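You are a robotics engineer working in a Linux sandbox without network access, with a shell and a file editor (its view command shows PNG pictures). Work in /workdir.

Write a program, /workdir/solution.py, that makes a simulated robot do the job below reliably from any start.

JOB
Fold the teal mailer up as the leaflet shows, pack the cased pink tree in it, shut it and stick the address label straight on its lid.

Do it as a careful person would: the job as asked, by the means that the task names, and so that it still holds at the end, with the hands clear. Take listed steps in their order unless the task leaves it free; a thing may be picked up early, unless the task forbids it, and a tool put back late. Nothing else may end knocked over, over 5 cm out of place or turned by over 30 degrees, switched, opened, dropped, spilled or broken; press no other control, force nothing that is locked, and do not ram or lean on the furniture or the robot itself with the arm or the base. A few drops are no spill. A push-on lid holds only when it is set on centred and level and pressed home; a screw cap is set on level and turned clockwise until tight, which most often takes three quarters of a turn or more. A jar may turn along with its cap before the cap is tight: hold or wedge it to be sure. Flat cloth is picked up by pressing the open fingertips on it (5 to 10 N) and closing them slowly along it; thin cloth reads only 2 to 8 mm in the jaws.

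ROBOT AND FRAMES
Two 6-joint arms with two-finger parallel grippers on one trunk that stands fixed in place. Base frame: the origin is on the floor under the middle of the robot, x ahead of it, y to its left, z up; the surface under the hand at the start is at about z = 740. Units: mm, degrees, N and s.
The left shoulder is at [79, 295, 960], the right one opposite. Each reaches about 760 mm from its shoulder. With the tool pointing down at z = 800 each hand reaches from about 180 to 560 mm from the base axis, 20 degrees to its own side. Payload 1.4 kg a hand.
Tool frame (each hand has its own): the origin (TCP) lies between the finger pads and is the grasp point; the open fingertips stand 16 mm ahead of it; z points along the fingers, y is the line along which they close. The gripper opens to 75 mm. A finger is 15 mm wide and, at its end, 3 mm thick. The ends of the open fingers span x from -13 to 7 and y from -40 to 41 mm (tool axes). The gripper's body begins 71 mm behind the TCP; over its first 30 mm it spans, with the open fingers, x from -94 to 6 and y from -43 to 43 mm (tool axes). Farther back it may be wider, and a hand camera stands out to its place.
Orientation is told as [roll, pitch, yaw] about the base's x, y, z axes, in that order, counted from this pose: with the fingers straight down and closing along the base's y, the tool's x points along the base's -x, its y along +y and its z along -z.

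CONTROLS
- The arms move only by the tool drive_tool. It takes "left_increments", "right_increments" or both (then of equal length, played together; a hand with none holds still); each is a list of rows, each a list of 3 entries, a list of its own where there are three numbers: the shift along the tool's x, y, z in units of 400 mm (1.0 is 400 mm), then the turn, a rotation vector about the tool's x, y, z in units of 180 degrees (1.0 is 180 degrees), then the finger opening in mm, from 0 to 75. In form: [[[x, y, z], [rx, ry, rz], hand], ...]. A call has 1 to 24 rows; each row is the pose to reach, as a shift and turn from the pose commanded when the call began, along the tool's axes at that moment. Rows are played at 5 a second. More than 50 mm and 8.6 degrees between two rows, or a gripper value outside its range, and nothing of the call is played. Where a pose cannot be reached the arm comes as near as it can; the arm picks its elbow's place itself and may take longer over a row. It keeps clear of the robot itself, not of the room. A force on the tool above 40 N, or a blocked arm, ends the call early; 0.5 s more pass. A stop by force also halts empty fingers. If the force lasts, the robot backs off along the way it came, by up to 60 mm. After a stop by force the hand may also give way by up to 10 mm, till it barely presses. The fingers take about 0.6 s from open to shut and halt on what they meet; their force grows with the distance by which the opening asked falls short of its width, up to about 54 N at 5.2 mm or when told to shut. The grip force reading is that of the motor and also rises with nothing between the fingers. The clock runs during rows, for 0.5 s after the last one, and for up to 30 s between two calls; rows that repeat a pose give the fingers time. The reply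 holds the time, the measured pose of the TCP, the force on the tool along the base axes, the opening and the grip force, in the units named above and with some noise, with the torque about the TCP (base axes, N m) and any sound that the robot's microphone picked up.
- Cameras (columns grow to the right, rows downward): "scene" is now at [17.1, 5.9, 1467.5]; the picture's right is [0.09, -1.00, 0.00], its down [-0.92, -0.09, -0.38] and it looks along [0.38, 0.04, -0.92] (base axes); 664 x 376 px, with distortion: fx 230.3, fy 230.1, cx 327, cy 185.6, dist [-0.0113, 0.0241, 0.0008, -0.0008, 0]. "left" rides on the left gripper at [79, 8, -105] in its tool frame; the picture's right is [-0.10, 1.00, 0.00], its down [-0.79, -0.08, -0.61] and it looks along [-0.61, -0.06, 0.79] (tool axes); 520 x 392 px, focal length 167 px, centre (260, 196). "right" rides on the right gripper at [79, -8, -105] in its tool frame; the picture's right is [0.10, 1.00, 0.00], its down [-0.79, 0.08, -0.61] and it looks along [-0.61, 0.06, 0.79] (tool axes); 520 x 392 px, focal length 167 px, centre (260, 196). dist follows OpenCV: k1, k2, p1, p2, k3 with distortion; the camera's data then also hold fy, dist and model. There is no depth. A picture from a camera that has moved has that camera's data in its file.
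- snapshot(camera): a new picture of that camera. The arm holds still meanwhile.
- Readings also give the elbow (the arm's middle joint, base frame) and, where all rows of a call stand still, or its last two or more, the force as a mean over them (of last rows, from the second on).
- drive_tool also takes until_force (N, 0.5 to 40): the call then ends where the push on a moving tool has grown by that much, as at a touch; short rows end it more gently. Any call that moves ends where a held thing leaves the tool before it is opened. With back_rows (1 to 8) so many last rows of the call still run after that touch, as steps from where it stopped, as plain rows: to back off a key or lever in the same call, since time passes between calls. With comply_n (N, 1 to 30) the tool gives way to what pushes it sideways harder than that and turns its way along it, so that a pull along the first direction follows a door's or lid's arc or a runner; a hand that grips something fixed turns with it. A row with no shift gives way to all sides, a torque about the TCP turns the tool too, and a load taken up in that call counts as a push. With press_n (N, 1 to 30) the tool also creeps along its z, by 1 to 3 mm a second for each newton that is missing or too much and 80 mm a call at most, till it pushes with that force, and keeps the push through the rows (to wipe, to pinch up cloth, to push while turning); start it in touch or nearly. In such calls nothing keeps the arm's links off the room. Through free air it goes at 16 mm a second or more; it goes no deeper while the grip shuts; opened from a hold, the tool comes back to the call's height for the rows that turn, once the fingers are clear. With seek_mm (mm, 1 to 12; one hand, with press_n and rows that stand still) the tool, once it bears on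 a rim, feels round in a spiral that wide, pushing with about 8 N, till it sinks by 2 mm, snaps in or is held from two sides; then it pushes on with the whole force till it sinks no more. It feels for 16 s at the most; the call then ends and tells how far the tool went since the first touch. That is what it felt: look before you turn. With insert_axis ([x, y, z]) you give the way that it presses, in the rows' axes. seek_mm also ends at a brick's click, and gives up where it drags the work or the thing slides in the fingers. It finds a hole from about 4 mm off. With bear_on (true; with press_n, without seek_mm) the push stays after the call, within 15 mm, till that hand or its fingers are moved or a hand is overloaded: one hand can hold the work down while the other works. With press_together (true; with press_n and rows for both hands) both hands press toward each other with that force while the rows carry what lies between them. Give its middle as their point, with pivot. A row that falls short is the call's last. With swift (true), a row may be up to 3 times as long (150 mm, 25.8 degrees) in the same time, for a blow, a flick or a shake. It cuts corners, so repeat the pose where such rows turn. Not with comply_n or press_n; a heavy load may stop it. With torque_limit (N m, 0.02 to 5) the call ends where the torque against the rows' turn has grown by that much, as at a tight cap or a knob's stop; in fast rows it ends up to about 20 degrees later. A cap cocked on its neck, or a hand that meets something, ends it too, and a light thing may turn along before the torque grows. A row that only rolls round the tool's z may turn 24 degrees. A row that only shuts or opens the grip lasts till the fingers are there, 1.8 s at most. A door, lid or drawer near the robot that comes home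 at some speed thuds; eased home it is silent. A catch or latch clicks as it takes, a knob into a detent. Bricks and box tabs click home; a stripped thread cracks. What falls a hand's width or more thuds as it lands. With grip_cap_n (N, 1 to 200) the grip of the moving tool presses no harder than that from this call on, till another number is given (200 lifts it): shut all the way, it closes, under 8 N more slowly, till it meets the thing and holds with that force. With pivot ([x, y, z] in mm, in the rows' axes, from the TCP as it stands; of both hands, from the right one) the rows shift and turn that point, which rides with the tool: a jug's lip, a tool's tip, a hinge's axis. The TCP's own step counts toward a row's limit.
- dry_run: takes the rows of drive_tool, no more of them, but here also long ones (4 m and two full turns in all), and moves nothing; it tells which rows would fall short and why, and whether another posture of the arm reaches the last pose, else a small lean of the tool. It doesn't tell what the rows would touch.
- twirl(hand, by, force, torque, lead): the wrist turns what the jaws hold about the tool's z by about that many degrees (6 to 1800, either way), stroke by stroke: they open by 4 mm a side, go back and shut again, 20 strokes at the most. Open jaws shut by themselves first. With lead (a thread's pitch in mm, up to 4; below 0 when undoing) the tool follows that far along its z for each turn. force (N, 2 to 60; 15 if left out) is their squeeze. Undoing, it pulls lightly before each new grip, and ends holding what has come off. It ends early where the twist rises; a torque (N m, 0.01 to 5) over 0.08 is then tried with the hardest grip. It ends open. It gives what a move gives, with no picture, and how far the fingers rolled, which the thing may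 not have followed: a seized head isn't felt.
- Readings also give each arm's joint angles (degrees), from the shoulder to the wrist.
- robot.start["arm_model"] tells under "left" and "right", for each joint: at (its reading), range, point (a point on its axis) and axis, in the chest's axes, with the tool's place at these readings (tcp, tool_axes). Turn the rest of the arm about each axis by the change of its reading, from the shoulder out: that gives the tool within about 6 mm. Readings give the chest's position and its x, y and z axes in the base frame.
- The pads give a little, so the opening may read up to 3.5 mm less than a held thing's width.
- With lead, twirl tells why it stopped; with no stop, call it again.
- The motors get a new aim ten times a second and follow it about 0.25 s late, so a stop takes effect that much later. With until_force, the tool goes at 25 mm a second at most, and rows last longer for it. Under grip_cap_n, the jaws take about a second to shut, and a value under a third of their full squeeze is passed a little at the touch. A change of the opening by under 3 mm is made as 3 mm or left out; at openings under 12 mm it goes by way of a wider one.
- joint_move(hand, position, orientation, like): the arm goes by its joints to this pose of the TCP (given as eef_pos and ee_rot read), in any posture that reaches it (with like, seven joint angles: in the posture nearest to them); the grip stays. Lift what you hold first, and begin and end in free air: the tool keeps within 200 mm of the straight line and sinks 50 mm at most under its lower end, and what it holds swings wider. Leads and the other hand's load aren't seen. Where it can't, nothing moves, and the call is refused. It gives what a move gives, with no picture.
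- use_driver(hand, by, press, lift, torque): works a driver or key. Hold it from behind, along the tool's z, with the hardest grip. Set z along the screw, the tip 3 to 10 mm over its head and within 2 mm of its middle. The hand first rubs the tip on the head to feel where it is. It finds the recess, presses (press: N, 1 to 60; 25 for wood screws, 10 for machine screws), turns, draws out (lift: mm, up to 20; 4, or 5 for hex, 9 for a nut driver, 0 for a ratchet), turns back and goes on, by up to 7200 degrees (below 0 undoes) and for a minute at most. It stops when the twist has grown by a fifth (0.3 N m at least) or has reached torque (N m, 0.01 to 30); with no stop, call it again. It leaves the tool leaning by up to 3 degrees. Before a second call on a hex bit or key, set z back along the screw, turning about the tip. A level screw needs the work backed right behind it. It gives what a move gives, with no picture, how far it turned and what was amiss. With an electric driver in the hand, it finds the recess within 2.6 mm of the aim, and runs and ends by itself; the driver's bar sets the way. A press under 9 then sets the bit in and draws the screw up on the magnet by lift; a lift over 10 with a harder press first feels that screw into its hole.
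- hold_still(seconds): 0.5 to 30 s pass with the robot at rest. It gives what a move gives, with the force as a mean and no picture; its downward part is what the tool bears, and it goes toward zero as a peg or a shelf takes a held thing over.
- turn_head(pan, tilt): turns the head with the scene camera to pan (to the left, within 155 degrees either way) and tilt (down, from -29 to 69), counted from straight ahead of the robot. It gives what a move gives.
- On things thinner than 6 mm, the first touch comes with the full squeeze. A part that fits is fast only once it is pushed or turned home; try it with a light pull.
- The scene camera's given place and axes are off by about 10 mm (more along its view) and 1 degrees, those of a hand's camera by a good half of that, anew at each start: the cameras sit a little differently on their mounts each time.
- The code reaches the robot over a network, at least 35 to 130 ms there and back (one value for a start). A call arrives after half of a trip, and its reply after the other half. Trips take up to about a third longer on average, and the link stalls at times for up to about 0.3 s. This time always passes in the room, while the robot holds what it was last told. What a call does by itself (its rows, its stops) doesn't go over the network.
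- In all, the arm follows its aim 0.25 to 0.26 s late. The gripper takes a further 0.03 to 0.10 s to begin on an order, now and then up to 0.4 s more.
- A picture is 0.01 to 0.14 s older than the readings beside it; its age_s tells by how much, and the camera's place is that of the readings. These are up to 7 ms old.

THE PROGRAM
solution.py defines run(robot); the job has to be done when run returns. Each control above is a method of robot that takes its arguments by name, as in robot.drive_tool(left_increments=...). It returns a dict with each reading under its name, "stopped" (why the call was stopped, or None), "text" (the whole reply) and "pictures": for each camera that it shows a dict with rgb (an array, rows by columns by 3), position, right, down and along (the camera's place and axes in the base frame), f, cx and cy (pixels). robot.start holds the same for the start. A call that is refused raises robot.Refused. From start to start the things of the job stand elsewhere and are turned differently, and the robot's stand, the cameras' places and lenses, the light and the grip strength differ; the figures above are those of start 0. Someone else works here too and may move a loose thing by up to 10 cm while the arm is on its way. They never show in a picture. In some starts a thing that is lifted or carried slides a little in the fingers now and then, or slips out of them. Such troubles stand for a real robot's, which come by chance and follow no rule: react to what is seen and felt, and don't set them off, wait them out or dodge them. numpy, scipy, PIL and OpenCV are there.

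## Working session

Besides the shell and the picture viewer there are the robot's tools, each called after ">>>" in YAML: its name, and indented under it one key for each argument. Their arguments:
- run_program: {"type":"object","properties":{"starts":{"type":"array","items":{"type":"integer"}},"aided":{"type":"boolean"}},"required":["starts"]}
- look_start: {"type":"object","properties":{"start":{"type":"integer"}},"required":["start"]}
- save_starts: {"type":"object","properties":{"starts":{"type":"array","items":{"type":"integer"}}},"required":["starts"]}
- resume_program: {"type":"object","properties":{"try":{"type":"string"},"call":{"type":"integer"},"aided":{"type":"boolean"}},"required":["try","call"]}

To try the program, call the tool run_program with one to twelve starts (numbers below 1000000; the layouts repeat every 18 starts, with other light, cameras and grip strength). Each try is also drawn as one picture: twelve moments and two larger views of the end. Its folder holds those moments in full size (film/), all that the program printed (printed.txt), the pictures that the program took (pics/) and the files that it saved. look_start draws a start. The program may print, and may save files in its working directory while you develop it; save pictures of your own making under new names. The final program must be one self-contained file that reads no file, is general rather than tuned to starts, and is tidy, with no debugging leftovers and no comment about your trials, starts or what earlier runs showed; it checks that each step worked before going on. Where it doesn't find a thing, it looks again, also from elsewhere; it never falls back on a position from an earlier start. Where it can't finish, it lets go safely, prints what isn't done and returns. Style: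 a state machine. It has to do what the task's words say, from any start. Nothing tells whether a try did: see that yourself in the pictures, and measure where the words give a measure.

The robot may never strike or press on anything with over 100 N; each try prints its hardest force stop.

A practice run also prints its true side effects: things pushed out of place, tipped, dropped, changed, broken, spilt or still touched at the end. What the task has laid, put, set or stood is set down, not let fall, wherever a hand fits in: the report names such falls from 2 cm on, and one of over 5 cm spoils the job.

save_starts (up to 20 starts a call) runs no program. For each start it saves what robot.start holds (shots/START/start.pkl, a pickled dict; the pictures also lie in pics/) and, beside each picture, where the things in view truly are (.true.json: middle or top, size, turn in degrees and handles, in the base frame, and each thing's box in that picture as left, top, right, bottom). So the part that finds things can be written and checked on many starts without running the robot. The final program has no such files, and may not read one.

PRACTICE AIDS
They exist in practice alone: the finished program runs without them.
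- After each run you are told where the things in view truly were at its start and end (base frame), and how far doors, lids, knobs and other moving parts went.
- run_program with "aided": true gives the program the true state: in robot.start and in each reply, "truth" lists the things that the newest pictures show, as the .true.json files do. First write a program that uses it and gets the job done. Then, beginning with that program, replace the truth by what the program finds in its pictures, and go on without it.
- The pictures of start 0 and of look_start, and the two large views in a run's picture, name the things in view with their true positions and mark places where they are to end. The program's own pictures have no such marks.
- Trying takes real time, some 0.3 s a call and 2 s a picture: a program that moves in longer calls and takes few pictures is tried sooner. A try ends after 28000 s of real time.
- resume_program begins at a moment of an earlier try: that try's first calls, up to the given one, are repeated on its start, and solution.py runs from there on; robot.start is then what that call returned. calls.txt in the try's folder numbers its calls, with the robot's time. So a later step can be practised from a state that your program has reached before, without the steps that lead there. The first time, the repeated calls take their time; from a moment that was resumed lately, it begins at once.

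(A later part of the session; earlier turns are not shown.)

```bash
cd /workdir; cat dev/job.py; sed -n 1,200p dev/h.py
```

```text
"logging wrapper round the whole job"
from h import *
import h, l_job, traceback, resource
from l_job import *
VERB[0]=0
def ypr(M): return Rotation.from_matrix((M@DOWN)[...,:3,:3]).as_euler('ZXY',degrees=True)[...,[0,2,1]].round().astype(int).tolist()
def mock(b): return getattr(b.robot.r,'mock',0) is True
def wrapm(cls,name,post=None,pre=None):
    f=getattr(cls,name)
    def g(s,*a,**k):
        t=time.time()
        if pre: pre(s,*a)
        r=f(s,*a,**k)
        if post: post(s,r,time.time()-t,*a)
        return r
    setattr(cls,name,g)
wrapm(Mover,'best_spot',lambda s,r,t,*a:print('  spot',SPOTS[r],f'{t:.0f}s'))
wrapm(Mover,'arrange',lambda s,p,t,*a:print('  use',p.hand[0]+p.side[0],f'{p.slack:.0f}',ypr(p.local[[1,-1]]),*(('hold',p.holder.path.touching[0],int(p.holder.path.gaps[0]),f'{p.holder.slack:.0f}') if p.holder else ()),'at',spot(s.belief.box).round(),f'{t:.0f}s'))
wrapm(Mover,'advance',lambda s,r,t,B:print('  advance',s.robot.n,len(B),r,spot(s.belief.box).round(),f'{t:.0f}s'))
wrapm(CaseHandler,'move_case',lambda s,r,t,P:print('  case to',spot(P).round(),s.robot.truth.get('cased pink tree',{}).get('centre')))
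def wrench(b,h,point):
    "force and moment that the tool exerts at a point, from the joints' deflection"
    a=b.arms[h]; L=levers(h,a.q,apply(forward(h,a.q),point)); L2=[levers(h,a.q,apply(forward(h,a.q),point)+1000*e)-L for e in np.eye(3)]
    return np.linalg.solve(np.c_[L,np.stack([L2[1][:,2],L2[2][:,0],L2[0][:,1]],1)],a.load)
def fm(v,d=0): return ' '.join(f'{x:.{d}f}' for x in v)
def st(b,h):
    at=b.arms[h].contact; I=inv(b.belief.box); M=I@b.tool(h); A=I@b.aim(h); w=wrench(b,h,at); R=I[:3,:3]
    return f"{b.robot.n} {h[0]} [{fm(apply(M,at),1)}] err [{fm(apply(M,at)-apply(A,at),1)}] rot [{fm(rotvec(M@inv(A)))}] F [{fm(R@w[:3])}] gap {b.arms[h].gap:.0f}>{b.arms[h].opening} {b.robot.last[h+'_grasp_force']:.0f}N"
def log(*a):
    with open('log.txt','a') as f: print(*a,file=f)
_play=Body.play; WATCH=[]; ECHO=[0]
def play(s,tracks,*a,**k):
    fr=sys._getframe(1); names=[]
    while fr and len(names)<2:
        if fr.f_code.co_name not in ('go','move','trace','grip','follow','braced','g','<lambda>'): names.append(fr.f_code.co_name)
        fr=fr.f_back
    try: return _play(s,tracks,*a,**k)
    finally:
        if not mock(s):
            for h in tracks:
                t=st(s,h)+' '+'<'.join(names); log(t)
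                if ECHO[0] and names[0] not in('travel','settle'): print(t)
            if names[0] not in('travel','settle'):
                for c in WATCH: s.snapshot(c)
Body.play=play
def spy(b,hand,point,direction,dist=(90,130,170),avoid=None):
    "put a hand where its camera sees a point of the mailer from about a direction"
    P=apply(b.belief.box,point); D=unit(b.belief.box[:3,:3]@np.array(direction,float)); rng=np.random.default_rng(0); N=40000
    d=unit(D+.35*rng.normal(size=(N,3))); T=posed((0,0,0),rng.uniform(-180,180,N),rng.uniform(-75,75,N),rng.uniform(-75,75,N))
    C=T@b.arms[hand].mount; r=rng.choice(dist,N); T=shift(P+d*r[:,None]-C[:,:3,3])@T; C=T@b.arms[hand].mount
    u=apply(inv(C),P); x,y=u[:,0]/u[:,2],u[:,1]/u[:,2]; q=b.belief.joints(hand,T)
    k=np.flatnonzero((u[:,2]>0)&(abs(x)<1.2)&(y>-.95)&(y<.6)&((y<-.3)|(abs(x)>.7))&(joint_margin(q)>4))
    cl=b.clearance(hand,q[k],75).min(-1)
    if avoid: cl=np.minimum(cl,(ball_distance(b.belief.balls(hand,q[k],75)[0],*avoid)-RADII).min(-1)-10)
    k=k[cl>12]; k=k[np.argmax(d[k]@D-r[k]/1000)]; print('spy',d[k]@D,r[k]); b.travel(hand,T[k],75)
def line(b):
    R=b.robot; T=R.truth; B=b.belief; out=[]
    tru={short(n):t['now'] for n,t in T.items() if 'now' in t and n in R.fresh}
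    for p,a,l in zip(PANELS,B.folds,B.locked):
        n=short(p.name); t=tru.get(n); old=SEEN.get(n,(0,0))
        if abs(a-old[0])>3 or t is not None and abs(t-old[1])>3: out.append(f"{n} {'?' if t is None else round(t)}/{a:.0f}"); SEEN[n]=(a,old[1] if t is None else t)
    m=T.get('teal mailer') if 'teal mailer' in R.fresh else None
    return ' '.join(out)+(f" | box {m['centre'][0]:.0f} {m['centre'][1]:.0f} {wrap(m['yaw']+90):.0f}"+(f" TILT {m['tilt']}" if m['tilt']>1 else '') if m else ' |')+' est '+' '.join(f'{v:.0f}' for v in spot(B.box))
SEEN={}; STOP=[None]
class Halt(BaseException): pass
def logged(state):
    w=state.work
    def g(b):
        if state.name==STOP[0]: save(b); raise Halt
        n,t=b.robot.n,time.time(); save(b); r='TROUBLE'
        try: r=w(b); return r
        finally:
            log('##',b.robot.n,state.name,r)
            if b.robot.n>n or r is not True: print(f'{n}-{b.robot.n} [{b.index}] {state.name}: {r} |',line(b),f'{time.time()-t:.0f}s {resource.getrusage(0).ru_maxrss>>10}M',flush=True)
    state.work=g
for s in STATES: logged(s)
def save(b):
    if mock(b): return
    R=b.robot; b.robot=None; pickle.dump(b,open(f'ck{R.n}.pkl','wb')); b.robot=R
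def go(b,stop=None):
    STOP[0]=stop
    try: b.run()
    except Halt: print('halt',b.robot.n)
def resume(robot,run,n,index=None,stop=None):
    b=ready(robot,run,n,index); go(b,stop); return b
def ready(robot,run,n,index=None):
    b=load(robot,run,n)
    if run<'096': B=b.belief; B.anchor=B.anchor@nudge(B.x[B.BOX]); B.x[B.BOX]=0
    if not isinstance(b,Job): b.__class__=Job; b.failures=Counter(); b.doubts=[]
    b.failures=Counter(); b.clicks=getattr(b,'clicks',0); b.shunned=[]; b.mishaps=[]; b.redo=set()
    if not hasattr(b.belief,'locked'): b.belief.locked=np.arange(len(PANELS))==0
    for s in SIDE: b.belief.locked[INDEX[s+' top']]=True
    for a in b.arms.values(): a.held=getattr(a,'held',np.zeros((0,4)))
    if getattr(b,'room',None) is None:
        _,name,v,_,_=pickle.load(open(glob.glob(f'/workdir/runs/{run}/scene1.pkl')[0],'rb')); b.room=Room(v,b.camera(name,v))
    if index is not None: b.index=index if isinstance(index,int) else [s.name for s in STATES].index(index)
    if mock(b):
        b.see=lambda n,c:b.room.tree; b.see_case=lambda h,P:P; b.seek=lambda n:True; b.see_label=lambda:b.room.feeder
        b.packed=lambda:b.room.tree is None or norm((inv(b.belief.box)@b.room.tree)[:2,3])<20
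        b.label_on_lid=lambda c=iter([False]+9*[True]):b.park_both() or next(c)
        f=Hands.close_side; 
        for s in STATES:
            if getattr(s,'act',None) is f: s.act=lambda j,p:f(j,p) or True
    return b
def run(robot): go(Job(Logged(robot)))
"development harness: logging, checkpoints, truth"
import sys,pickle,os,time,glob,copy; sys.path[:0]=['/workdir/src','/workdir/dev']
from e_body import *
import e_body
np.set_printoptions(precision=1,suppress=True,linewidth=220)
class Logged:
    def __init__(s,robot,n=0): s.r=robot; s.n=n; s.start=robot.start; s.Refused=robot.Refused; s.truth={}; s.last=robot.start; s.note(robot.start); s.t0=time.time(); s.fresh=[]
    def note(s,r):
        s.fresh=[t['name'] for t in r.get('truth',[])]+(s.fresh if r.get('pictures') and s.__dict__.get('seen') else []); s.seen=bool(r.get('pictures'))
        for t in r.get('truth',[]): s.truth[t['name']]=t
    def __getattr__(s,k):
        f=getattr(s.r,k)
        def g(**a):
            s.n+=1; r=f(**a); s.note(r)
            if 'time_s' in r: s.last=r
            for l in r['text'].split('\n'):
                if any(w in l for w in('reach','sound','heard','click','thud')): print('  !!',s.n,l[:200])
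            if r.get('stopped'): print('  STOP',s.n,r['stopped'])
            return r
        return g
def short(n): return n.replace('teal mailer ','').replace('left ','L').replace('right ','R').replace(' wall','').replace('wall ','').replace(' flap','').replace('lid wing','wing').replace('front ear','fear').replace('back ear','bear')
def tr(b,tag=''):
    R=b.robot; T=R.truth; B=b.belief
    est={short(p.name):a for p,a in zip(PANELS,B.folds)}
    tru={short(n):(t['now'],n in R.fresh) for n,t in T.items() if 'now' in t}
    if ONLY: print(R.n,tag,'|',*[f"{n} {tru[n][0]:.0f}" for n in ONLY if n in tru],*([] if not (m:=T.get('teal mailer')) else [f"box {m['centre'][0]:.0f} {m['centre'][1]:.0f} {wrap(m['yaw']+90):.0f} t{m['tilt']}"])); return
    s=' '.join(f"{n} {tru[n][0]:.0f}/{a:.0f}" if tru.get(n,(0,0))[1] else f"{n} ?/{a:.0f}" for n,a in est.items() if max(abs(tru[n][0]) if tru.get(n,(0,0))[1] else 0,abs(a))>2.5)
    m=T.get('teal mailer') if 'teal mailer' in R.fresh else None
    print(R.n,tag,'|',s,'|',(f"box {m['centre']} {wrap(m['yaw']+90):.0f} tilt {m['tilt']}" if m else ''),'est',spot(B.box))
def tip(b,h,tag='',at=TIP):
    M=inv(b.belief.box)@b.tool(h); A=inv(b.belief.box)@b.aim(h); r=b.robot.last
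    print(b.robot.n,tag,h[0],'tip',apply(M,at),'err',apply(M,at)-apply(A,at),'F',np.array(r.get(h+'_mean force',r[h+'_ft_force'])),'gap',r[h+'_finger_gap'],r[h+'_grasp_force'])
def draw(fit,z=2):
    ims=[]; k=0
    for r in fit.rims:
        im=cv2.resize(r.view.rgb[...,::-1].clip(0,255).astype(np.uint8),None,fx=z,fy=z,interpolation=cv2.INTER_CUBIC)
        for u,g,l in zip(r.pixels,fit.agrees[k:],r.is_line): cv2.circle(im,tuple(int(v) for v in (u+.5)*z),1 if z>1 else 0,((255,255,255) if l else (0,255,255)) if g else (255,0,255) if l else (0,0,255),-1)
        k+=len(r.panel); ims.append(np.pad(im,((0,392*z-len(im)),(0,0),(0,0))))
    return np.hstack(ims)
_look=Body.look
def look(s,*cameras,guesses=(),views=None):
    R=s.robot
    if not isinstance(R,Logged): return _look(s,*cameras,guesses=guesses,views=views)
    if getattr(R.r,'mock',0) is True: return NoFit()
    views=views or {c:s.snapshot(c) for c in cameras}
    room=s.room; s.robot=s.room=None; pickle.dump((s,None,views,R.truth,R.fresh,list(guesses)),open(f'fit{R.n:03d}.pkl','wb')); s.robot=R; s.room=room
    t=time.process_time(); f=_look(s,guesses=guesses,views=views)
    cv2.imwrite(f'fit{R.n:03d}.jpg',draw(f))
    with open('log.txt','a') as o: print(R.n,'LOOK',*views,f'{f.share:.2f}',f.agrees.sum(),f'{time.process_time()-t:.1f}s',errs(s.belief,R.truth,R.fresh),file=o)
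    if f.share<.6: print('   fit',R.n,*views,f'{f.share:.2f}',f.agrees.sum())
    return f
def errs(B,T,fresh,least=3):
    tru={short(n):t['now'] for n,t in T.items() if 'now' in t and n in fresh}
    return ' '.join(f"{n} {'?' if t is None else round(t)}/{a:.0f}" for p,a in zip(PANELS,B.folds) for n in [short(p.name)] for t in [tru.get(n)] if max(abs(a),abs(t or 0))>least)+' box '+' '.join(f'{v:.0f}' for v in spot(B.box))
VERB=[1]
Body.look=look
def mark(b,tag=''):
    if getattr(b.robot.r,'mock',0) is True: return
    R=b.robot; b.robot=None; pickle.dump(b,open(f'ck{R.n}.pkl','wb')); b.robot=R; print('## mark',R.n,tag,f"t={R.last.get('time_s',0):.0f} real={time.time()-R.t0:.0f}")
def load(robot,run,n):
    f=glob.glob(f'/workdir/runs/{run}/ck{n}.pkl')+glob.glob(f'/workdir/runs/{run}/fit{n:03d}.pkl'); b=pickle.load(open(f[0],'rb'))
    if isinstance(b,tuple): b=b[0]
    b.robot=Logged(robot,n); return b
Arm.contact=TIP
class Refused(Exception): pass
class Mock:
    "perfectly tracking robot without pictures"
    Refused=Refused; mock=True; case=False
    def __init__(s): s.start=pickle.load(open('/workdir/shots/8/start.pkl','rb')); s.t=0; s.rows=[]; s.b=None; s.cmd={h:Arm(h,s.start).command for h in SIDE}; s.gap={h:75 for h in SIDE}
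    def reply(s):
        r={'time_s':s.t,'stopped':None,'text':''}
        for h in SIDE:
            M=s.cmd[h]
            if s.b and norm(s.b.arms[h].force)>0: M=forward(h,s.b.arms[h].goal)
            r.update({h+'_eef_pos':M[:3,3],h+'_ee_rot':Rotation.from_matrix((M@DOWN)[:3,:3]).as_euler('xyz',degrees=True),h+'_finger_gap':max(s.gap[h],50 if s.case else 2.2),h+'_ft_force':[0,0,0],h+'_grasp_force':0})
        return r
    def hold_still(s,seconds): s.t+=seconds; return s.reply()
    def turn_head(s,**k): return s.reply()
    def snapshot(s,camera):
        p=dict(s.start['pictures'][camera])
        if camera in SIDE:
            C=s.cmd[camera]@Arm(camera,s.start).given_mount; p.update(position=C[:3,3],right=C[:3,0],down=C[:3,1],along=C[:3,2])
        return {'pictures':{camera:p},'text':''}
    def drive_tool(s,**k):
        if 'grip_cap_n' in k: s.case=k['grip_cap_n'] in (18,14)
        for h in SIDE:
            R=k.get(h+'_increments')
            if not R: continue
            assert len(R)<=24
            M=np.array([s.cmd[h]@shift(np.array(r[0])*400)@spin(np.array(r[1])*180) for r in R]); q=inverse(h,M)
            c,rad=arm_balls(h,q,np.array([r[2] for r in R])); d=((c@PLATE[:,:3].T+PLATE[:,3]).max(-1)-rad).min()
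            if s.b:
                cl=s.b.clearance(h,s.b.arms[h].goal,R[-1][2])
                if cl[1:3].min()<-2 or cl[4]<-8: print('  MOCK clear',h,cl)
            if joint_margin(q).min()<1.5 or d<3: print('  MOCK limit',h,joint_margin(q).min().round(1),'plate',d.round(1),q[joint_margin(q).argmin()])
            s.cmd[h]=M[-1]; s.gap[h]=R[-1][2]
        s.t+=.2*len(R or k.get('left_increments'))+.5; return s.reply()
class NoFit:
    share=1.;good=True;agrees=np.ones(99,bool);rims=None;change=np.zeros(23);gain=np.zeros((59,23));prior=spread=np.eye(23)
    def support(s,n): return 50,50
_load=load
def load(robot,run,n):
    b=_load(robot,run,n)
    if getattr(robot,'mock',0) is True: robot.b=b; robot.cmd={h:b.arms[h].command for h in SIDE}
    return b
def sol(mod): open('/workdir/solution.py','w').write(f"import sys; sys.path.insert(0,'/workdir/dev')\nfrom {mod} import run\n")
def upgrade(b,cls): b.__class__=cls; return b
def snap(b,tag=''): b.snapshot('scene'); tr(b,tag)
ONLY=[]

_vi=View.__init__
def vi(s,p): _vi(s,p); s.pic=p
View.__init__=vi
View.__getstate__=lambda s:{'pic':s.pic} if hasattr(s,'pic') else s.__dict__
View.__setstate__=lambda s,d:vi(s,d['pic']) if len(d)==1 else s.__dict__.update(d)
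```

```bash
cd /workdir; cut -c1-230 runs/107_start21/printed.txt | sed -n 1,60p | grep -v 'held thing left' | head -52
```

```text
0-16 [0] find where the cameras sit: True |  | box 270 54 -13 est 0 0 0 15s 149M
16-47 [1] survey the table: True |  | box 270 54 -13 est 272 50 -13 48s 387M
  case to [620. 415.  75.] [616.0, 414.0, 760.0]
47-65 [2] make room: True |  | box 270 54 -13 est 273 50 -13 39s 387M
  use ll 2 [[0, -1, -2], [0, -1, 47]] at [273.  50. -13.] 0s
65-95 [3] lift the left edge: True | Linner 24/24 | box 270 49 -13 est 273 46 -13 56s 387M
  spot [340.  40.  10.] 17s
  advance 115 4 True [341.  37.  10.] 46s
  use rr 1 [[0, -10, 3], [0, -10, -47]] at [342.  38.  10.] 70s
95-151 [4] lift the right edge: True | Rinner ?/25 | box 338 44 11 est 341 39 10 128s 455M
  use ll 2 [[-90, -1, 3], [-90, -1, -47]] hold bottom 64 4 at [341.  39.  10.] 2s
151-189 [5] crease the front wall: False | front ?/21 | box 341 45 9 est 344 40 9 94s 455M
  use ll 2 [[-90, -17, 3], [-90, -17, -47]] hold bottom 0 7 at [344.  40.   9.] 2s
189-226 [5] crease the front wall: True | front ?/41 Linner 24/20 | box 342 45 9 est 345 39 9 105s 455M
  use ll 6 [[-90, -25, 15], [-90, -25, 4]] at [345.  39.   9.] 0s
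226-244 [6] raise the front wall: True | front ?/81 | box 341 37 9 est 344 32 9 71s 455M
  use ll 2 [[-86, -1, -2], [-86, -1, 47]] hold bottom 64 6 at [344.  32.   9.] 1s
244-282 [7] crease the back wall: True | back ?/15 Linner 24/25 Rinner ?/20 | box 341 37 9 est 343 33 9 104s 455M
  use ll 4 [[-26, -14, -62], [-81, -72, -21]] hold bottom 0 7 at [343.  33.   9.] 1s
282-319 [8] raise the back wall: True | back ?/60 Lwing 7/7 | box 337 37 11 est 339 32 11 118s 455M
  use ll 1 [[-30, 0, -60], [30, 10, -60]] hold bottom 64 6 at [339.  32.  11.] 2s
319-348 [9] fold in the left back ear: True | back ?/56 Lbear ?/77 | box 337 37 11 est 339 33 11 74s 455M
  spot [420. 140. -20.] 9s
  advance 361 6 True [420. 140. -20.] 41s
  use ll 2 [[30, -40, -40], [30, 10, -50]] hold bottom 64 6 at [420. 138. -20.] 60s
348-393 [10] fold in the left front ear: True | front ?/77 Lfear 78/78 | box 418 143 -20 est 420 138 -20 132s 455M
  use rr 0 [[45, -10, 60], [-15, 0, 60]] hold bottom 64 6 at [420. 138. -20.] 2s
393-424 [11] fold in the right back ear: True | Rbear ?/79 | box 418 143 -20 est 421 138 -20 105s 455M
  use rr 3 [[150, 10, -30], [150, -40, -50]] hold bottom 64 6 at [421. 138. -20.] 2s
424-452 [12] fold in the right front ear: True | Rfear ?/75 Rinner ?/24 | box 418 143 -20 est 422 139 -20 96s 455M
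  spot [400.  40. -10.] 2s
  advance 468 5 True [400.  40. -10.] 40s
  use ll 2 [[0, -22, -58], [0, -22, 2]] hold front 26 6 at [402.  39. -10.] 49s
452-510 [13] crease the top of the left side: True | front ?/81 Louter ?/24 Ltop 56/52 Linner 15/21 | box 400 44 -9 est 403 39 -9 244s 455M
  use ll 3 [[0, -30, -42], [0, -30, 0]] hold left back ear 26 5 at [403.  39.  -9.] 0s
  !! 554 heard: click, click
510-566 [14] close the left side: True | front ?/89 back ?/87 Lfear ?/89 Lbear ?/89 Louter ?/90 Ltop 79/80 Linner ?/100 Router ?/-4 Rinner ?/32 | box 395 54 -8 est 398 47 -8 216s 455M
566-566 [15] press the left side home: True |  | box 395 54 -8 est 398 47 -8 0s 455M
  spot [360. 220.  20.] 7s
  advance 582 7 True [360. 220.  20.] 52s
  use rr 2 [[0, -28, 58], [0, -28, -2]] hold front 26 -1 at [358. 218.  19.] 65s
566-625 [16] crease the top of the right side: True | lid 0/-4 Lbear 90/89 Louter 90/90 Linner 100/100 Rfear ?/81 Rbear ?/73 Router ?/27 Rtop ?/67 Rinner ?/7 | box 348 217 19 est 354 215 19 275s 455M
  use rr 9 [[0, -40, 42], [0, -40, 0]] hold front 26 6 at [354. 215.  19.] 0s
625-655 [17] close the right side: TROUBLE | front 89/89 back 84/87 Rfear 89/93 Rbear 88/68 Router 84/24 Rtop 86/67 Rinner 19/1 | box 347 220 20 est 352 214 20 98s 455M
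close the right side: the side is jammed
  use rr 9 [[0, -30, 42], [0, -30, 0]] hold front 26 3 at [349. 215.  19.] 0s
664-695 [17] close the right side: TROUBLE | Rfear 89/84 Rbear 88/74 Router 81/46 Rinner 19/17 | box 344 221 21 est 348 215 19 109s 455M
close the right side: the side is jammed
  spot [380. 100.  10.] 8s
  advance 722 5 True [380. 100.  10.] 54s
  use rr 3 [[0, -20, 42], [0, -20, 0]] hold front 26 4 at [381. 102.   9.] 71s
706-752 [17] close the right side: TROUBLE | Lwing ?/4 Rbear 90/79 Router 90/47 Rtop 77/67 | box 378 106 10 est 381 101 9 165s 455M
```

```bash
cd /workdir; cut -c1-230 runs/107_start27/printed.txt | grep -v 'held thing left' | head -75
```

```text
0-16 [0] find where the cameras sit: True |  | box 308 -2 19 est 0 0 0 15s 149M
16-47 [1] survey the table: True |  | box 308 -2 19 est 314 -4 18 48s 377M
  case to [620. 415.   0.] [605.0, 418.0, 760.0]
47-65 [2] make room: True |  | box 308 -2 19 est 315 -4 18 29s 377M
  spot [340. -40. -10.] 14s
  advance 85 4 True [337. -42.  -9.] 45s
  use ll 2 [[0, -1, -2], [0, -1, 47]] at [337. -43.  -9.] 67s
65-118 [3] lift the left edge: False |  | box 330 -44 -8 est 337 -46 -9 113s 457M
  use ll 2 [[0, -1, -2], [0, -1, 47]] at [337. -46.  -9.] 0s
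118-148 [3] lift the left edge: True | Linner ?/24 | box 329 -47 -8 est 336 -49 -9 56s 457M
  use rr 2 [[0, -1, 2], [0, -1, -47]] at [336. -49.  -9.] 0s
148-176 [4] lift the right edge: False |  | box 330 -47 -8 est 336 -49 -9 51s 457M
  use rr 2 [[0, -1, 2], [0, -1, -47]] at [336. -49.  -9.] 0s
176-205 [4] lift the right edge: True | Rinner 24/23 | box 330 -44 -8 est 337 -46 -9 53s 457M
  use rr 2 [[90, -1, -2], [90, -1, 47]] hold bottom 64 2 at [337. -46.  -9.] 1s
  !! 222 right hand out of reach, approached as far as the arm can: row 3 (row 3: the arm would meet the robot's body; short by 9.0 mm and 1.0 degrees)
205-222 [5] crease the front wall: TROUBLE | Linner 23/23 | box 330 -44 -8 est 336 -46 -9 27s 457M
crease the front wall: a move ended early: out of reach
  use rr 2 [[90, -17, -2], [90, -17, 47]] hold bottom 0 6 at [337. -46.  -9.] 2s
  !! 251 right hand out of reach, approached as far as the arm can: row 3 (row 3: the arm would meet the robot's body; short by 20.0 mm and 3.0 degrees)
234-251 [5] crease the front wall: TROUBLE |  | box 330 -44 -8 est 336 -46 -9 29s 457M
crease the front wall: a move ended early: out of reach
  spot [400. -40.  50.] 23s
  advance 288 7 False [328. -21.  27.] 74s
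  advance 311 4 True [405. -44.  50.] 40s
  use ll 2 [[-90, -1, 3], [-90, -1, -47]] hold bottom 0 6 at [405. -44.  50.] 154s
263-355 [5] crease the front wall: False | front ?/24 | box 400 -39 50 est 405 -42 49 267s 473M
  use ll 2 [[-90, -17, 3], [-90, -17, -47]] hold bottom 64 3 at [405. -42.  49.] 1s
355-389 [5] crease the front wall: True | front ?/51 | box 400 -38 50 est 405 -43 49 121s 473M
  use ll 18 [[-90, -25, 15], [-90, -25, 4]] at [405. -43.  49.] 0s
389-406 [6] raise the front wall: True | front ?/81 | box 402 -44 50 est 407 -48 49 73s 473M
  spot [320. 100. -10.] 19s
  advance 420 9 True [320. 100. -10.] 51s
  use ll 2 [[-86, -1, -2], [-86, -1, 47]] hold bottom 64 6 at [318. 101. -10.] 79s
406-457 [7] crease the back wall: True | back ?/14 | box 309 103 -9 est 318 101 -10 175s 473M
  use rr 4 [[28, -6, 61], [85, -64, 12]] hold bottom 0 6 at [318. 101. -10.] 2s
457-493 [8] raise the back wall: True | back ?/67 | box 303 103 -11 est 312 101 -12 123s 473M
  spot [360.   0.   0.] 14s
  advance 504 5 True [360.   0.   0.] 39s
  use ll 0 [[-30, -10, -60], [15, -10, -60]] hold bottom 64 6 at [361.   0.   0.] 65s
493-538 [9] fold in the left back ear: True | back ?/63 Lbear ?/77 Rwing ?/4 | box 354 3 2 est 361 0 0 140s 473M
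  use ll 0 [[90, 30, -30], [60, 20, -30]] hold bottom 64 6 at [361.   0.   0.] 2s
538-565 [10] fold in the left front ear: True | front ?/77 Lfear ?/81 | box 354 3 2 est 361 0 0 72s 473M
  spot [400.  40. -10.] 7s
  advance 579 3 True [400.  40. -10.] 41s
  use rr 0 [[30, 0, 60], [0, -20, 50]] hold bottom 64 6 at [400.  37. -10.] 60s
565-613 [11] fold in the right back ear: True | front ?/81 Rbear ?/79 | box 393 41 -9 est 400 36 -10 139s 473M
  use rr 1 [[135, 0, -30], [135, -40, -20]] hold bottom 64 6 at [400.  36. -10.] 2s
613-640 [12] fold in the right front ear: True | front ?/77 lid ?/-3 Rfear ?/77 Rwing ?/1 | box 393 41 -9 est 399 36 -10 104s 473M
  use ll 1 [[0, -22, -58], [0, -22, 2]] hold front 26 6 at [399.  36. -10.] 0s
640-677 [13] crease the top of the left side: True | front ?/82 Louter ?/21 Ltop 57/67 Linner 15/7 | box 392 40 -9 est 399 36 -10 197s 473M
  use ll 13 [[0, -30, -42], [0, -30, 0]] hold left back ear 26 2 at [399.  36. -10.] 0s
  !! 715 heard: click, click
677-728 [14] close the left side: True | front ?/89 back ?/86 lid ?/1 Lfear ?/89 Lbear ?/89 Louter ?/90 Ltop 80/80 Linner ?/100 Rbear ?/92 Rinner ?/30 Rwing ?/5 | box 389 56 -10 est 396 51 -10 181s 473M
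728-728 [15] press the left side home: True |  | box 389 56 -10 est 396 51 -10 0s 473M
  spot [400. -20. -10.] 6s
   fit 730 right 0.60 147
  advance 744 4 True [400. -20. -10.] 43s
  spot [460. 160.  30.] 2s
  advance 765 8 True [460. 160.  30.] 44s
  use rr 2 [[0, -28, 58], [0, -28, -2]] hold front 26 2 at [461. 160.  30.] 112s
728-809 [16] crease the top of the right side: True | lid ?/-2 Rfear ?/83 Rbear ?/76 Router ?/25 Rtop ?/67 Rinner ?/4 | box 449 156 30 est 459 153 29 326s 473M
  use rr 6 [[0, -40, 42], [0, -40, 0]] hold front 26 7 at [459. 153.  29.] 0s
809-836 [17] close the right side: TROUBLE | front 89/89 back 84/86 tuck ?/4 Louter 90/90 Linner 99/100 Rfear 87/88 Rbear 85/78 Router 62/27 Rtop 79/67 Rinner 31/-0 Rwing 4/-0 | box 448 155 30 est 455 151 29 118s 473M
close the right side: the side is jammed
  use rr 11 [[0, -30, 42], [0, -30, 0]] hold front 26 1 at [456. 145.  29.] 0s
845-873 [17] close the right side: TROUBLE | Lbear 90/89 Rbear 89/72 Router 89/45 Rtop 86/67 Rinner 19/7 Rwing 4/3 | box 445 148 30 est 454 144 29 102s 473M
close the right side: the side is jammed
  spot [400. 100. -10.] 9s
  advance 900 5 True [400. 100. -10.] 56s
  use rr 16 [[0, -20, 42], [0, -20, 0]] hold front 26 2 at [401.  97. -10.] 78s
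884-930 [17] close the right side: TROUBLE | Rfear 90/95 Router 90/53 | box 396 104 -9 est 404 100 -10 174s 473M
close the right side: the side is jammed
  use rr 14 [[0, -20, 42], [0, -20, 0]] hold front 26 0 at [406. 105. -11.] 0s
  !! 978 heard: click, click
```

```bash
cd /workdir; awk '$1>=625 && $1<=656' runs/107_start21/log.txt | cut -c1-250; ls runs/107_start21 | head -5; ls runs/107_start21/pics | awk -F_ '$1>=600 && $1<=700' | tr '\n' ' '
```

```text
625 LOOK scene left right 0.88 1187 3.8s front ?/88 back ?/87 lid 0/-4 Lfear ?/89 Lbear 90/89 Louter 90/90 Ltop 79/80 Linner 100/100 Lwing 6/6 Rfear ?/81 Rbear ?/73 Router ?/27 Rtop ?/67 Rinner ?/7 box 354 215 19
626 l [-63.5 34.5 106.1] err [-1.5 0.8 4.3] rot [-0 -0 -0] F [5 -5 -7] gap 26>25.5 0N travel<approach
627 LOOK left 0.73 167 0.7s front 89/88 back 84/87 lid 0/-4 Lfear ?/89 Lbear ?/89 Louter 90/90 Ltop 79/80 Linner 100/100 Lwing 6/7 Rfear 81/81 Rbear 76/65 Router 25/27 Rtop ?/67 Rinner ?/6 box 354 212 19
628 l [-63.8 33.6 105.1] err [-2.0 -0.2 3.3] rot [-1 -0 -0] F [7 -3 -5] gap 26>25.5 0N settle<approach
629 l [-63.3 33.7 99.6] err [-1.5 -0.1 -2.2] rot [0 1 0] F [7 -1 -2] gap 26>25.5 0N settle<approach
630 l [-59.9 33.1 103.0] err [1.9 -0.7 1.1] rot [0 -0 -0] F [3 0 -2] gap 26>25.5 0N settle<approach
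631 l [-61.1 33.8 102.6] err [0.7 0.1 0.8] rot [0 -0 -0] F [1 0 -3] gap 26>25.5 0N settle<approach
632 l [-64.4 33.0 49.1] err [-4.1 -0.7 -0.8] rot [0 0 -0] F [9 5 -3] gap 26>25.5 0N take_card<hold
633 l [-65.3 33.5 49.0] err [-4.9 -0.2 -0.9] rot [0 0 -0] F [8 4 -3] gap 12>11.7 0N take_card<hold
634 l [-64.8 33.0 49.2] err [-4.4 -0.7 -0.6] rot [0 0 0] F [9 5 -3] gap 0>2.4 52N take_card<hold
635 l [-61.2 32.2 51.0] err [-2.2 -1.6 1.1] rot [-0 0 -0] F [8 4 -4] gap 0>2.4 52N hold<fold
636 l [-62.0 34.0 49.1] err [-3.0 0.3 -0.8] rot [0 -0 -0] F [8 3 -12] gap 0>2.4 52N bear<hold
637 r [-31.5 -154.5 95.1] err [2.1 0.4 4.2] rot [-0 -0 0] F [-2 0 -4] gap 24>24.3 0N travel<approach
638 r [-31.7 -154.4 94.8] err [1.9 0.5 3.8] rot [-0 -0 0] F [-2 -0 -4] gap 75>75.0 0N travel<approach
639 LOOK right 0.75 301 0.4s front 90/89 back 84/87 lid ?/-4 Lfear ?/89 Lbear 90/89 Louter 90/90 Ltop 79/80 Linner 100/100 Lwing ?/7 Rfear 81/93 Rbear 76/68 Router 20/24 Rtop 56/67 Rinner 15/1 box 352 214 20
640 r [-36.1 -171.5 72.4] err [2.2 0.8 4.0] rot [-0 -1 0] F [-1 -0 -3] gap 75>75.0 0N settle<approach
641 r [-37.5 -171.7 66.5] err [0.8 0.6 -1.9] rot [-0 0 0] F [-4 -1 -2] gap 75>75.0 0N settle<approach
642 r [-38.5 -171.6 66.1] err [-0.3 0.7 -2.3] rot [-0 0 0] F [-7 -3 0] gap 75>75.0 0N settle<approach
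643 r [-39.0 -171.9 69.8] err [-0.8 0.4 1.4] rot [-0 0 0] F [-6 -3 -1] gap 75>75.0 0N settle<approach
644 r [-37.7 -172.6 70.6] err [0.6 -0.3 2.2] rot [-0 -0 -0] F [-3 -2 -3] gap 75>75.0 0N settle<approach
645 r [15.8 -131.4 29.3] err [5.9 -6.6 3.6] rot [-1 -0 -1] F [-1 1 -4] gap 75>75.0 0N close_side<fold
646 l [-61.3 31.8 49.2] err [-3.8 0.1 -0.7] rot [0 -0 -1] F [8 2 -13] gap 0>2.7 53N strive<close_side
646 r [17.0 -121.9 45.0] err [7.1 -6.1 5.1] rot [-2 -1 -1] F [-3 1 -1] gap 75>75.0 0N strive<close_side
647 l [-61.1 32.3 49.1] err [-3.6 0.6 -0.8] rot [0 -0 -1] F [7 1 -12] gap 0>2.4 52N strive<close_side
647 r [17.8 -104.6 60.1] err [8.9 0.4 10.2] rot [-0 -2 -0] F [-4 0 -0] gap 75>75.0 1N strive<close_side
648 l [-61.0 32.4 49.1] err [-3.5 0.7 -0.7] rot [0 -0 -0] F [7 1 -12] gap 0>2.4 52N strive<close_side
648 r [18.1 -91.9 66.6] err [8.9 0.3 10.9] rot [-0 -2 -1] F [-3 -0 -1] gap 75>75.0 1N strive<close_side
649 l [-60.9 32.3 49.1] err [-3.4 0.7 -0.7] rot [0 -0 -0] F [7 1 -12] gap 0>2.4 52N strive<close_side
649 r [17.5 -78.8 68.8] err [8.3 -0.2 11.1] rot [0 -2 -0] F [1 2 -3] gap 75>75.0 0N strive<close_side
650 l [-60.7 32.7 49.3] err [-3.1 1.0 -0.5] rot [0 -0 -0] F [7 -0 -13] gap 0>2.4 52N reach<close_side
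650 r [17.8 -80.1 66.6] err [8.4 9.0 18.4] rot [1 -3 0] F [-2 -2 -4] gap 48>49.8 0N reach<close_side
651 l [-60.6 32.7 49.3] err [-3.0 1.0 -0.5] rot [0 -0 -0] F [7 0 -13] gap 0>2.4 52N reach<close_side
651 r [17.5 -79.1 65.0] err [7.9 10.6 18.1] rot [2 -2 1] F [1 1 -4] gap 46>46.8 0N reach<close_side
652 l [-60.4 33.0 49.4] err [-2.8 1.3 -0.4] rot [0 -0 -0] F [7 -0 -13] gap 0>2.4 52N reach<close_side
652 r [17.4 -80.9 63.2] err [7.7 8.9 18.0] rot [1 -2 0] F [-3 -3 -5] gap 46>46.8 0N reach<close_side
653 l [-60.4 33.0 49.4] err [-2.8 1.3 -0.4] rot [0 -0 -0] F [7 -0 -13] gap 0>2.4 52N reach<close_side
653 r [17.3 -80.9 62.2] err [7.4 8.6 16.9] rot [1 -2 0] F [-4 -4 -7] gap 46>46.8 0N reach<close_side
654 l [-60.3 33.0 49.2] err [-2.6 1.2 -0.5] rot [0 -0 -0] F [7 0 -13] gap 0>2.4 52N reach<close_side
654 r [17.7 -80.7 61.9] err [7.8 8.8 16.7] rot [1 -2 0] F [-4 -4 -9] gap 46>46.8 0N reach<close_side
655 l [-60.3 32.9 49.3] err [-2.6 1.2 -0.5] rot [0 -0 -0] F [6 -0 -13] gap 0>2.4 52N reach<close_side
655 r [17.7 -80.5 62.3] err [7.8 9.0 17.1] rot [1 -2 0] F [-6 -7 -11] gap 46>46.8 0N reach<close_side
calls.txt
ck0.pkl
ck151.pkl
ck16.pkl
ck189.pkl
605_left.json 605_left.png 611_scene.json 611_scene.png 612_left.json 612_left.png 613_right.json 613_right.png 616_left.json 616_left.png 631_scene.json 631_scene.png 632_left.json 632_left.png 633_right.json 633_right.png 635_left.json 635_left.png 645_right.json 645_right.png 652_right.json 652_right.png 665_right.json 665_right.png 671_scene.json 671_scene.png 672_left.json 672_left.png 673_right.json 673_right.png 675_left.json 675_left.png 687_right.json 687_right.png 
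```

```bash
cd /workdir; awk '$1>=524 && $1<=566' runs/107_start21/log.txt | grep -v ' r \[' | cut -c1-200; echo; awk '$1>=952 && $1<=985' runs/107_start27/log.txt | grep -v ' l \[' | cut -c1-240; cat dev/mont.py
```

```text
524 l [-42.1 180.8 62.7] err [0.4 0.0 -0.7] rot [-0 -0 0] F [4 3 -2] gap 75>75.0 0N settle<approach
525 l [-5.8 128.7 15.8] err [-0.7 0.4 0.6] rot [0 -0 -0] F [1 -1 -1] gap 75>75.0 0N close_side<fold
526 l [-7.6 126.5 28.1] err [-2.7 5.7 -5.1] rot [2 1 1] F [1 -1 2] gap 75>75.0 1N strive<close_side
527 l [-7.7 126.0 29.2] err [-2.1 3.6 -4.0] rot [1 0 1] F [2 -0 3] gap 75>75.0 0N strive<close_side
528 l [-7.8 125.2 30.9] err [-2.1 2.4 -2.3] rot [1 0 1] F [2 -1 3] gap 75>75.0 0N strive<close_side
529 l [-7.6 103.6 49.1] err [-2.1 -6.9 1.7] rot [-1 0 -1] F [-2 -1 2] gap 75>75.0 0N strive<close_side
530 l [-9.5 91.5 53.1] err [-4.2 -5.6 -1.9] rot [-1 1 -1] F [-4 -2 3] gap 75>75.0 0N strive<close_side
531 l [-11.7 81.4 52.2] err [-6.3 0.4 -5.4] rot [0 2 -0] F [-3 -3 2] gap 75>75.0 0N strive<close_side
532 l [-11.1 91.8 45.2] err [-6.0 -0.1 -3.1] rot [0 1 0] F [2 0 -2] gap 48>50.7 1N reach<close_side
533 l [-9.4 91.3 45.7] err [-5.6 -0.5 -1.2] rot [-0 1 -0] F [4 -2 0] gap 46>47.7 0N reach<close_side
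534 l [-6.4 91.1 47.7] err [-2.7 -0.8 2.4] rot [-0 0 -0] F [6 -4 -4] gap 46>47.7 0N reach<close_side
535 l [-3.8 92.2 34.7] err [-0.4 -3.0 2.5] rot [-0 -0 -0] F [3 0 -5] gap 46>45.0 2N reach<close_side
536 l [-3.7 95.2 34.1] err [-0.3 0.0 1.8] rot [0 -0 0] F [2 -0 -5] gap 39>38.4 2N reach<close_side
537 l [-2.9 96.5 25.5] err [0.5 -3.9 2.2] rot [-1 -1 0] F [5 -1 -6] gap 39>37.8 1N reach<close_side
538 l [0.2 101.2 25.5] err [0.0 0.0 0.0] rot [0 -0 0] F [0 0 0] gap 29>28.8 2N reach<close_side
539 l [-4.9 99.1 22.8] err [-1.5 -1.3 -0.5] rot [-1 0 0] F [5 -3 -5] gap 29>28.8 2N reach<close_side
540 l [-5.1 103.0 21.9] err [-1.4 -6.5 -1.4] rot [-2 0 -0] F [2 -1 -5] gap 29>28.8 2N reach<close_side
541 l [-5.8 106.6 22.0] err [-2.3 -3.0 -1.3] rot [-1 0 0] F [3 -2 -5] gap 20>20.7 4N reach<close_side
542 l [-5.1 109.7 21.3] err [-1.6 -3.0 -2.5] rot [-1 0 -0] F [0 -0 -1] gap 22>20.1 2N reach<close_side
543 l [-5.5 110.3 20.5] err [-1.9 -2.4 -3.2] rot [-3 0 2] F [-1 -1 -1] gap 0>11.1 20N close_side<fold
544 l [-3.5 117.8 16.5] err [-0.3 7.6 -6.1] rot [3 0 -0] F [-7 4 5] gap 0>9.9 29N reach<close_side
545 l [-3.5 117.9 16.5] err [-0.4 7.7 -6.1] rot [3 0 -0] F [-7 4 5] gap 0>9.9 30N close_side<fold
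546 l [-11.0 114.0 17.9] err [-5.5 -1.2 -15.4] rot [-1 1 1] F [-4 0 -6] gap 0>9.0 24N reach<close_side
547 l [-12.0 115.0 21.9] err [-6.4 -2.8 -16.3] rot [-5 1 4] F [1 -7 -14] gap 0>13.5 17N reach<close_side
548 l [-22.4 116.6 12.2] err [-10.3 1.6 -9.7] rot [0 2 -0] F [1 0 3] gap 22>23.4 0N close_side<fold
549 l [-20.7 116.8 13.0] err [-15.1 0.2 -10.7] rot [-0 3 -0] F [-2 2 1] gap 22>23.4 0N reach<close_side
550 l [-19.1 117.0 14.3] err [-13.5 0.4 -9.4] rot [-2 3 2] F [0 -1 -0] gap 0>12.0 17N close_side<fold
551 l [-17.2 124.3 8.8] err [-11.8 10.0 -13.7] rot [4 2 -0] F [-6 5 7] gap 0>9.6 32N reach<close_side
552 l [-17.2 124.3 8.8] err [-11.8 10.0 -13.7] rot [4 2 -0] F [-6 5 7] gap 0>9.6 32N close_side<fold
553 l [-24.1 120.0 10.1] err [-16.2 0.3 -23.1] rot [-1 4 1] F [-5 0 -3] gap 0>9.0 28N reach<close_side
554 l [-25.4 120.5 13.5] err [-17.5 -1.5 -24.7] rot [-6 4 4] F [-0 -6 -12] gap 0>14.1 14N reach<close_side
555 l [-24.7 122.2 13.0] err [0.7 1.7 -0.4] rot [-1 -0 1] F [2 -3 -1] gap 0>12.9 8N close_side<fold
556 l [-30.2 123.0 11.6] err [-4.8 2.5 -1.8] rot [-0 1 0] F [4 -3 -2] gap 24>24.0 0N close_side<fold
557 l [-10.9 110.6 95.3] err [-3.1 -0.9 -3.0] rot [-0 1 -1] F [-3 -0 1] gap 24>24.0 0N close_side<fold
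558 LOOK left 0.72 222 2.2s front ?/83 back ?/89 tuck ?/4 Lfear 90/89 Lbear 90/89 Louter 90/90 Ltop 79/80 Linner 100/100 Lwing 6/0 Rfear 75/100 Rbear 77/75 Router 1/-4 Rinner 24/33 box 397 48 -8
559 l [-121.6 386.5 256.7] err [4.3 3.2 -1.3] rot [0 1 -0] F [-14 -9 -10] gap 24>24.0 0N travel<park
566 LOOK scene left right 0.82 1177 3.5s front ?/89 back ?/87 Lfear ?/89 Lbear ?/89 Louter ?/90 Ltop 79/80 Linner ?/100 Lwing 6/7 Rfear ?/76 Rbear ?/78 Router ?/-4 Rinner ?/32 box 398 47 -8

952 r [-47.4 -165.1 103.4] err [-1.7 -0.1 4.0] rot [0 -0 1] F [2 3 -7] gap 72>71.5 0N travel<approach
953 r [-47.7 -165.5 102.5] err [-2.1 -0.5 3.1] rot [0 0 0] F [2 3 -6] gap 75>74.6 0N travel<approach
954 LOOK right 0.73 245 0.2s front 89/88 back 84/87 Lfear ?/90 Lbear 90/89 Louter 90/90 Ltop 80/80 Linner 99/100 Rfear 86/92 Rbear 82/70 Router 50/52 Rtop 56/67 Rinner 19/10 Rwing 4/6 box 406 105 -11
955 r [-46.7 -164.6 103.2] err [-1.1 -0.2 3.2] rot [0 -0 0] F [3 4 -4] gap 75>74.6 0N settle<approach
956 r [-46.2 -164.9 100.6] err [-0.6 -0.5 0.6] rot [-0 -0 -0] F [5 4 -7] gap 75>74.6 0N settle<approach
957 r [-21.9 -110.0 51.0] err [-1.9 -1.8 3.4] rot [-0 0 0] F [4 5 -6] gap 75>74.6 0N close_side<fold
958 r [-21.0 -96.1 60.6] err [-1.1 5.6 8.7] rot [1 -0 1] F [2 3 -4] gap 75>74.6 0N strive<close_side
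959 r [-21.2 -93.1 61.4] err [-1.7 1.6 6.3] rot [0 -0 1] F [3 5 -5] gap 75>74.6 0N strive<close_side
960 r [-20.9 -87.4 61.8] err [-1.4 -0.5 4.8] rot [-0 -0 0] F [4 5 -5] gap 75>74.6 0N strive<close_side
961 r [-20.8 -79.9 62.9] err [-1.3 -0.8 5.2] rot [-0 -0 0] F [4 5 -6] gap 75>74.6 0N strive<close_side
962 r [-21.0 -88.1 54.2] err [-1.5 1.4 5.9] rot [0 -0 0] F [2 2 -6] gap 48>50.2 0N reach<close_side
963 r [-22.3 -89.4 53.2] err [-2.9 0.9 6.3] rot [0 -0 0] F [4 7 -3] gap 46>47.3 1N reach<close_side
964 r [-22.0 -90.4 51.3] err [-2.5 -0.1 6.0] rot [-0 0 0] F [3 5 -3] gap 46>47.3 0N reach<close_side
965 r [-22.1 -90.2 49.1] err [-2.5 0.1 3.9] rot [-0 0 0] F [1 1 -4] gap 46>47.3 0N reach<close_side
966 r [-22.1 -90.5 45.5] err [-2.5 -0.3 0.2] rot [-0 0 0] F [3 5 -3] gap 46>47.3 0N reach<close_side
967 r [-22.1 -92.3 30.5] err [-2.5 1.5 -1.8] rot [0 -0 0] F [3 4 -4] gap 46>46.3 0N reach<close_side
968 r [-22.3 -95.3 29.0] err [-2.7 -1.4 -3.3] rot [-0 0 0] F [2 2 -4] gap 39>38.7 1N reach<close_side
969 r [-21.1 -95.5 23.6] err [-1.5 3.6 0.4] rot [1 -0 0] F [1 1 -4] gap 39>38.7 0N reach<close_side
970 r [-22.5 -100.0 22.1] err [-2.9 -0.8 -1.2] rot [-0 0 0] F [3 5 -4] gap 29>28.6 2N reach<close_side
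971 r [-23.1 -103.3 23.3] err [-3.5 4.3 0.0] rot [1 0 0] F [6 13 -3] gap 29>28.6 2N reach<close_side
972 r [-22.2 -104.5 24.0] err [-2.6 3.1 0.7] rot [1 1 -1] F [4 10 -4] gap 20>22.6 17N reach<close_side
973 r [-21.4 -109.1 24.4] err [-2.2 1.4 0.6] rot [1 1 -1] F [-1 -3 -2] gap 22>22.4 0N reach<close_side
974 r [-20.9 -110.2 24.0] err [-1.7 0.3 0.2] rot [1 0 -0] F [4 8 -1] gap 0>11.7 18N close_side<fold
975 r [-21.6 -112.5 19.5] err [-2.9 -4.7 -3.0] rot [-2 -1 1] F [0 -4 1] gap 0>10.9 22N reach<close_side
976 r [-21.6 -112.6 19.5] err [-2.9 -4.8 -3.0] rot [-2 -1 1] F [1 -4 1] gap 0>10.9 16N close_side<fold
977 r [-24.7 -113.2 21.3] err [-6.0 -2.2 -12.0] rot [0 1 -0] F [7 12 -12] gap 0>9.1 13N reach<close_side
978 r [-27.3 -115.7 25.8] err [-8.9 -2.2 -12.4] rot [1 2 -3] F [6 13 -16] gap 0>16.1 18N reach<close_side
979 r [-26.7 -117.5 26.2] err [0.6 -1.8 0.4] rot [-0 -0 -0] F [2 5 -1] gap 0>15.9 16N close_side<fold
980 r [-27.0 -117.8 26.1] err [0.3 -2.1 0.2] rot [-0 -0 -0] F [2 5 -1] gap 24>23.9 0N close_side<fold
981 r [-20.2 -102.6 102.0] err [-1.7 0.8 3.7] rot [0 -0 0] F [2 2 0] gap 24>23.9 0N close_side<fold
982 LOOK right 0.76 194 0.5s front 89/89 back 85/85 Lfear ?/90 Lbear ?/89 Louter 90/90 Ltop 80/80 Linner 99/100 Rfear 90/90 Rbear 90/89 Router 90/92 Rtop 80/80 Rinner 99/100 Rwing 4/6 box 404 100 -12
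983 r [34.8 -548.7 262.5] err [1.0 0.5 4.6] rot [-0 -0 0] F [-6 1 -7] gap 24>23.9 0N travel<park
import sys,cv2,numpy as np,glob,os
# usage: mont.py out cols scale files...
def mont(out,cols,sc,files):
    ims=[]
    for f in files:
        im=cv2.imread(f) if isinstance(f,str) else f
        im=cv2.resize(im,None,fx=sc,fy=sc,interpolation=cv2.INTER_CUBIC if sc>1 else cv2.INTER_AREA)
        if isinstance(f,str): cv2.putText(im,os.path.basename(f)[:-4],(3,14),0,0.5,(0,255,255),1)
        ims.append(im)
    H=max(i.shape[0] for i in ims);W=max(i.shape[1] for i in ims)
    rows=(len(ims)+cols-1)//cols
    o=np.zeros((rows*H,cols*W,3),np.uint8)
    for k,i in enumerate(ims): o[k//cols*H:k//cols*H+i.shape[0],k%cols*W:k%cols*W+i.shape[1]]=i
    cv2.imwrite(out,o)
if __name__=='__main__': mont(sys.argv[1],int(sys.argv[2]),float(sys.argv[3]),sys.argv[4:])
```

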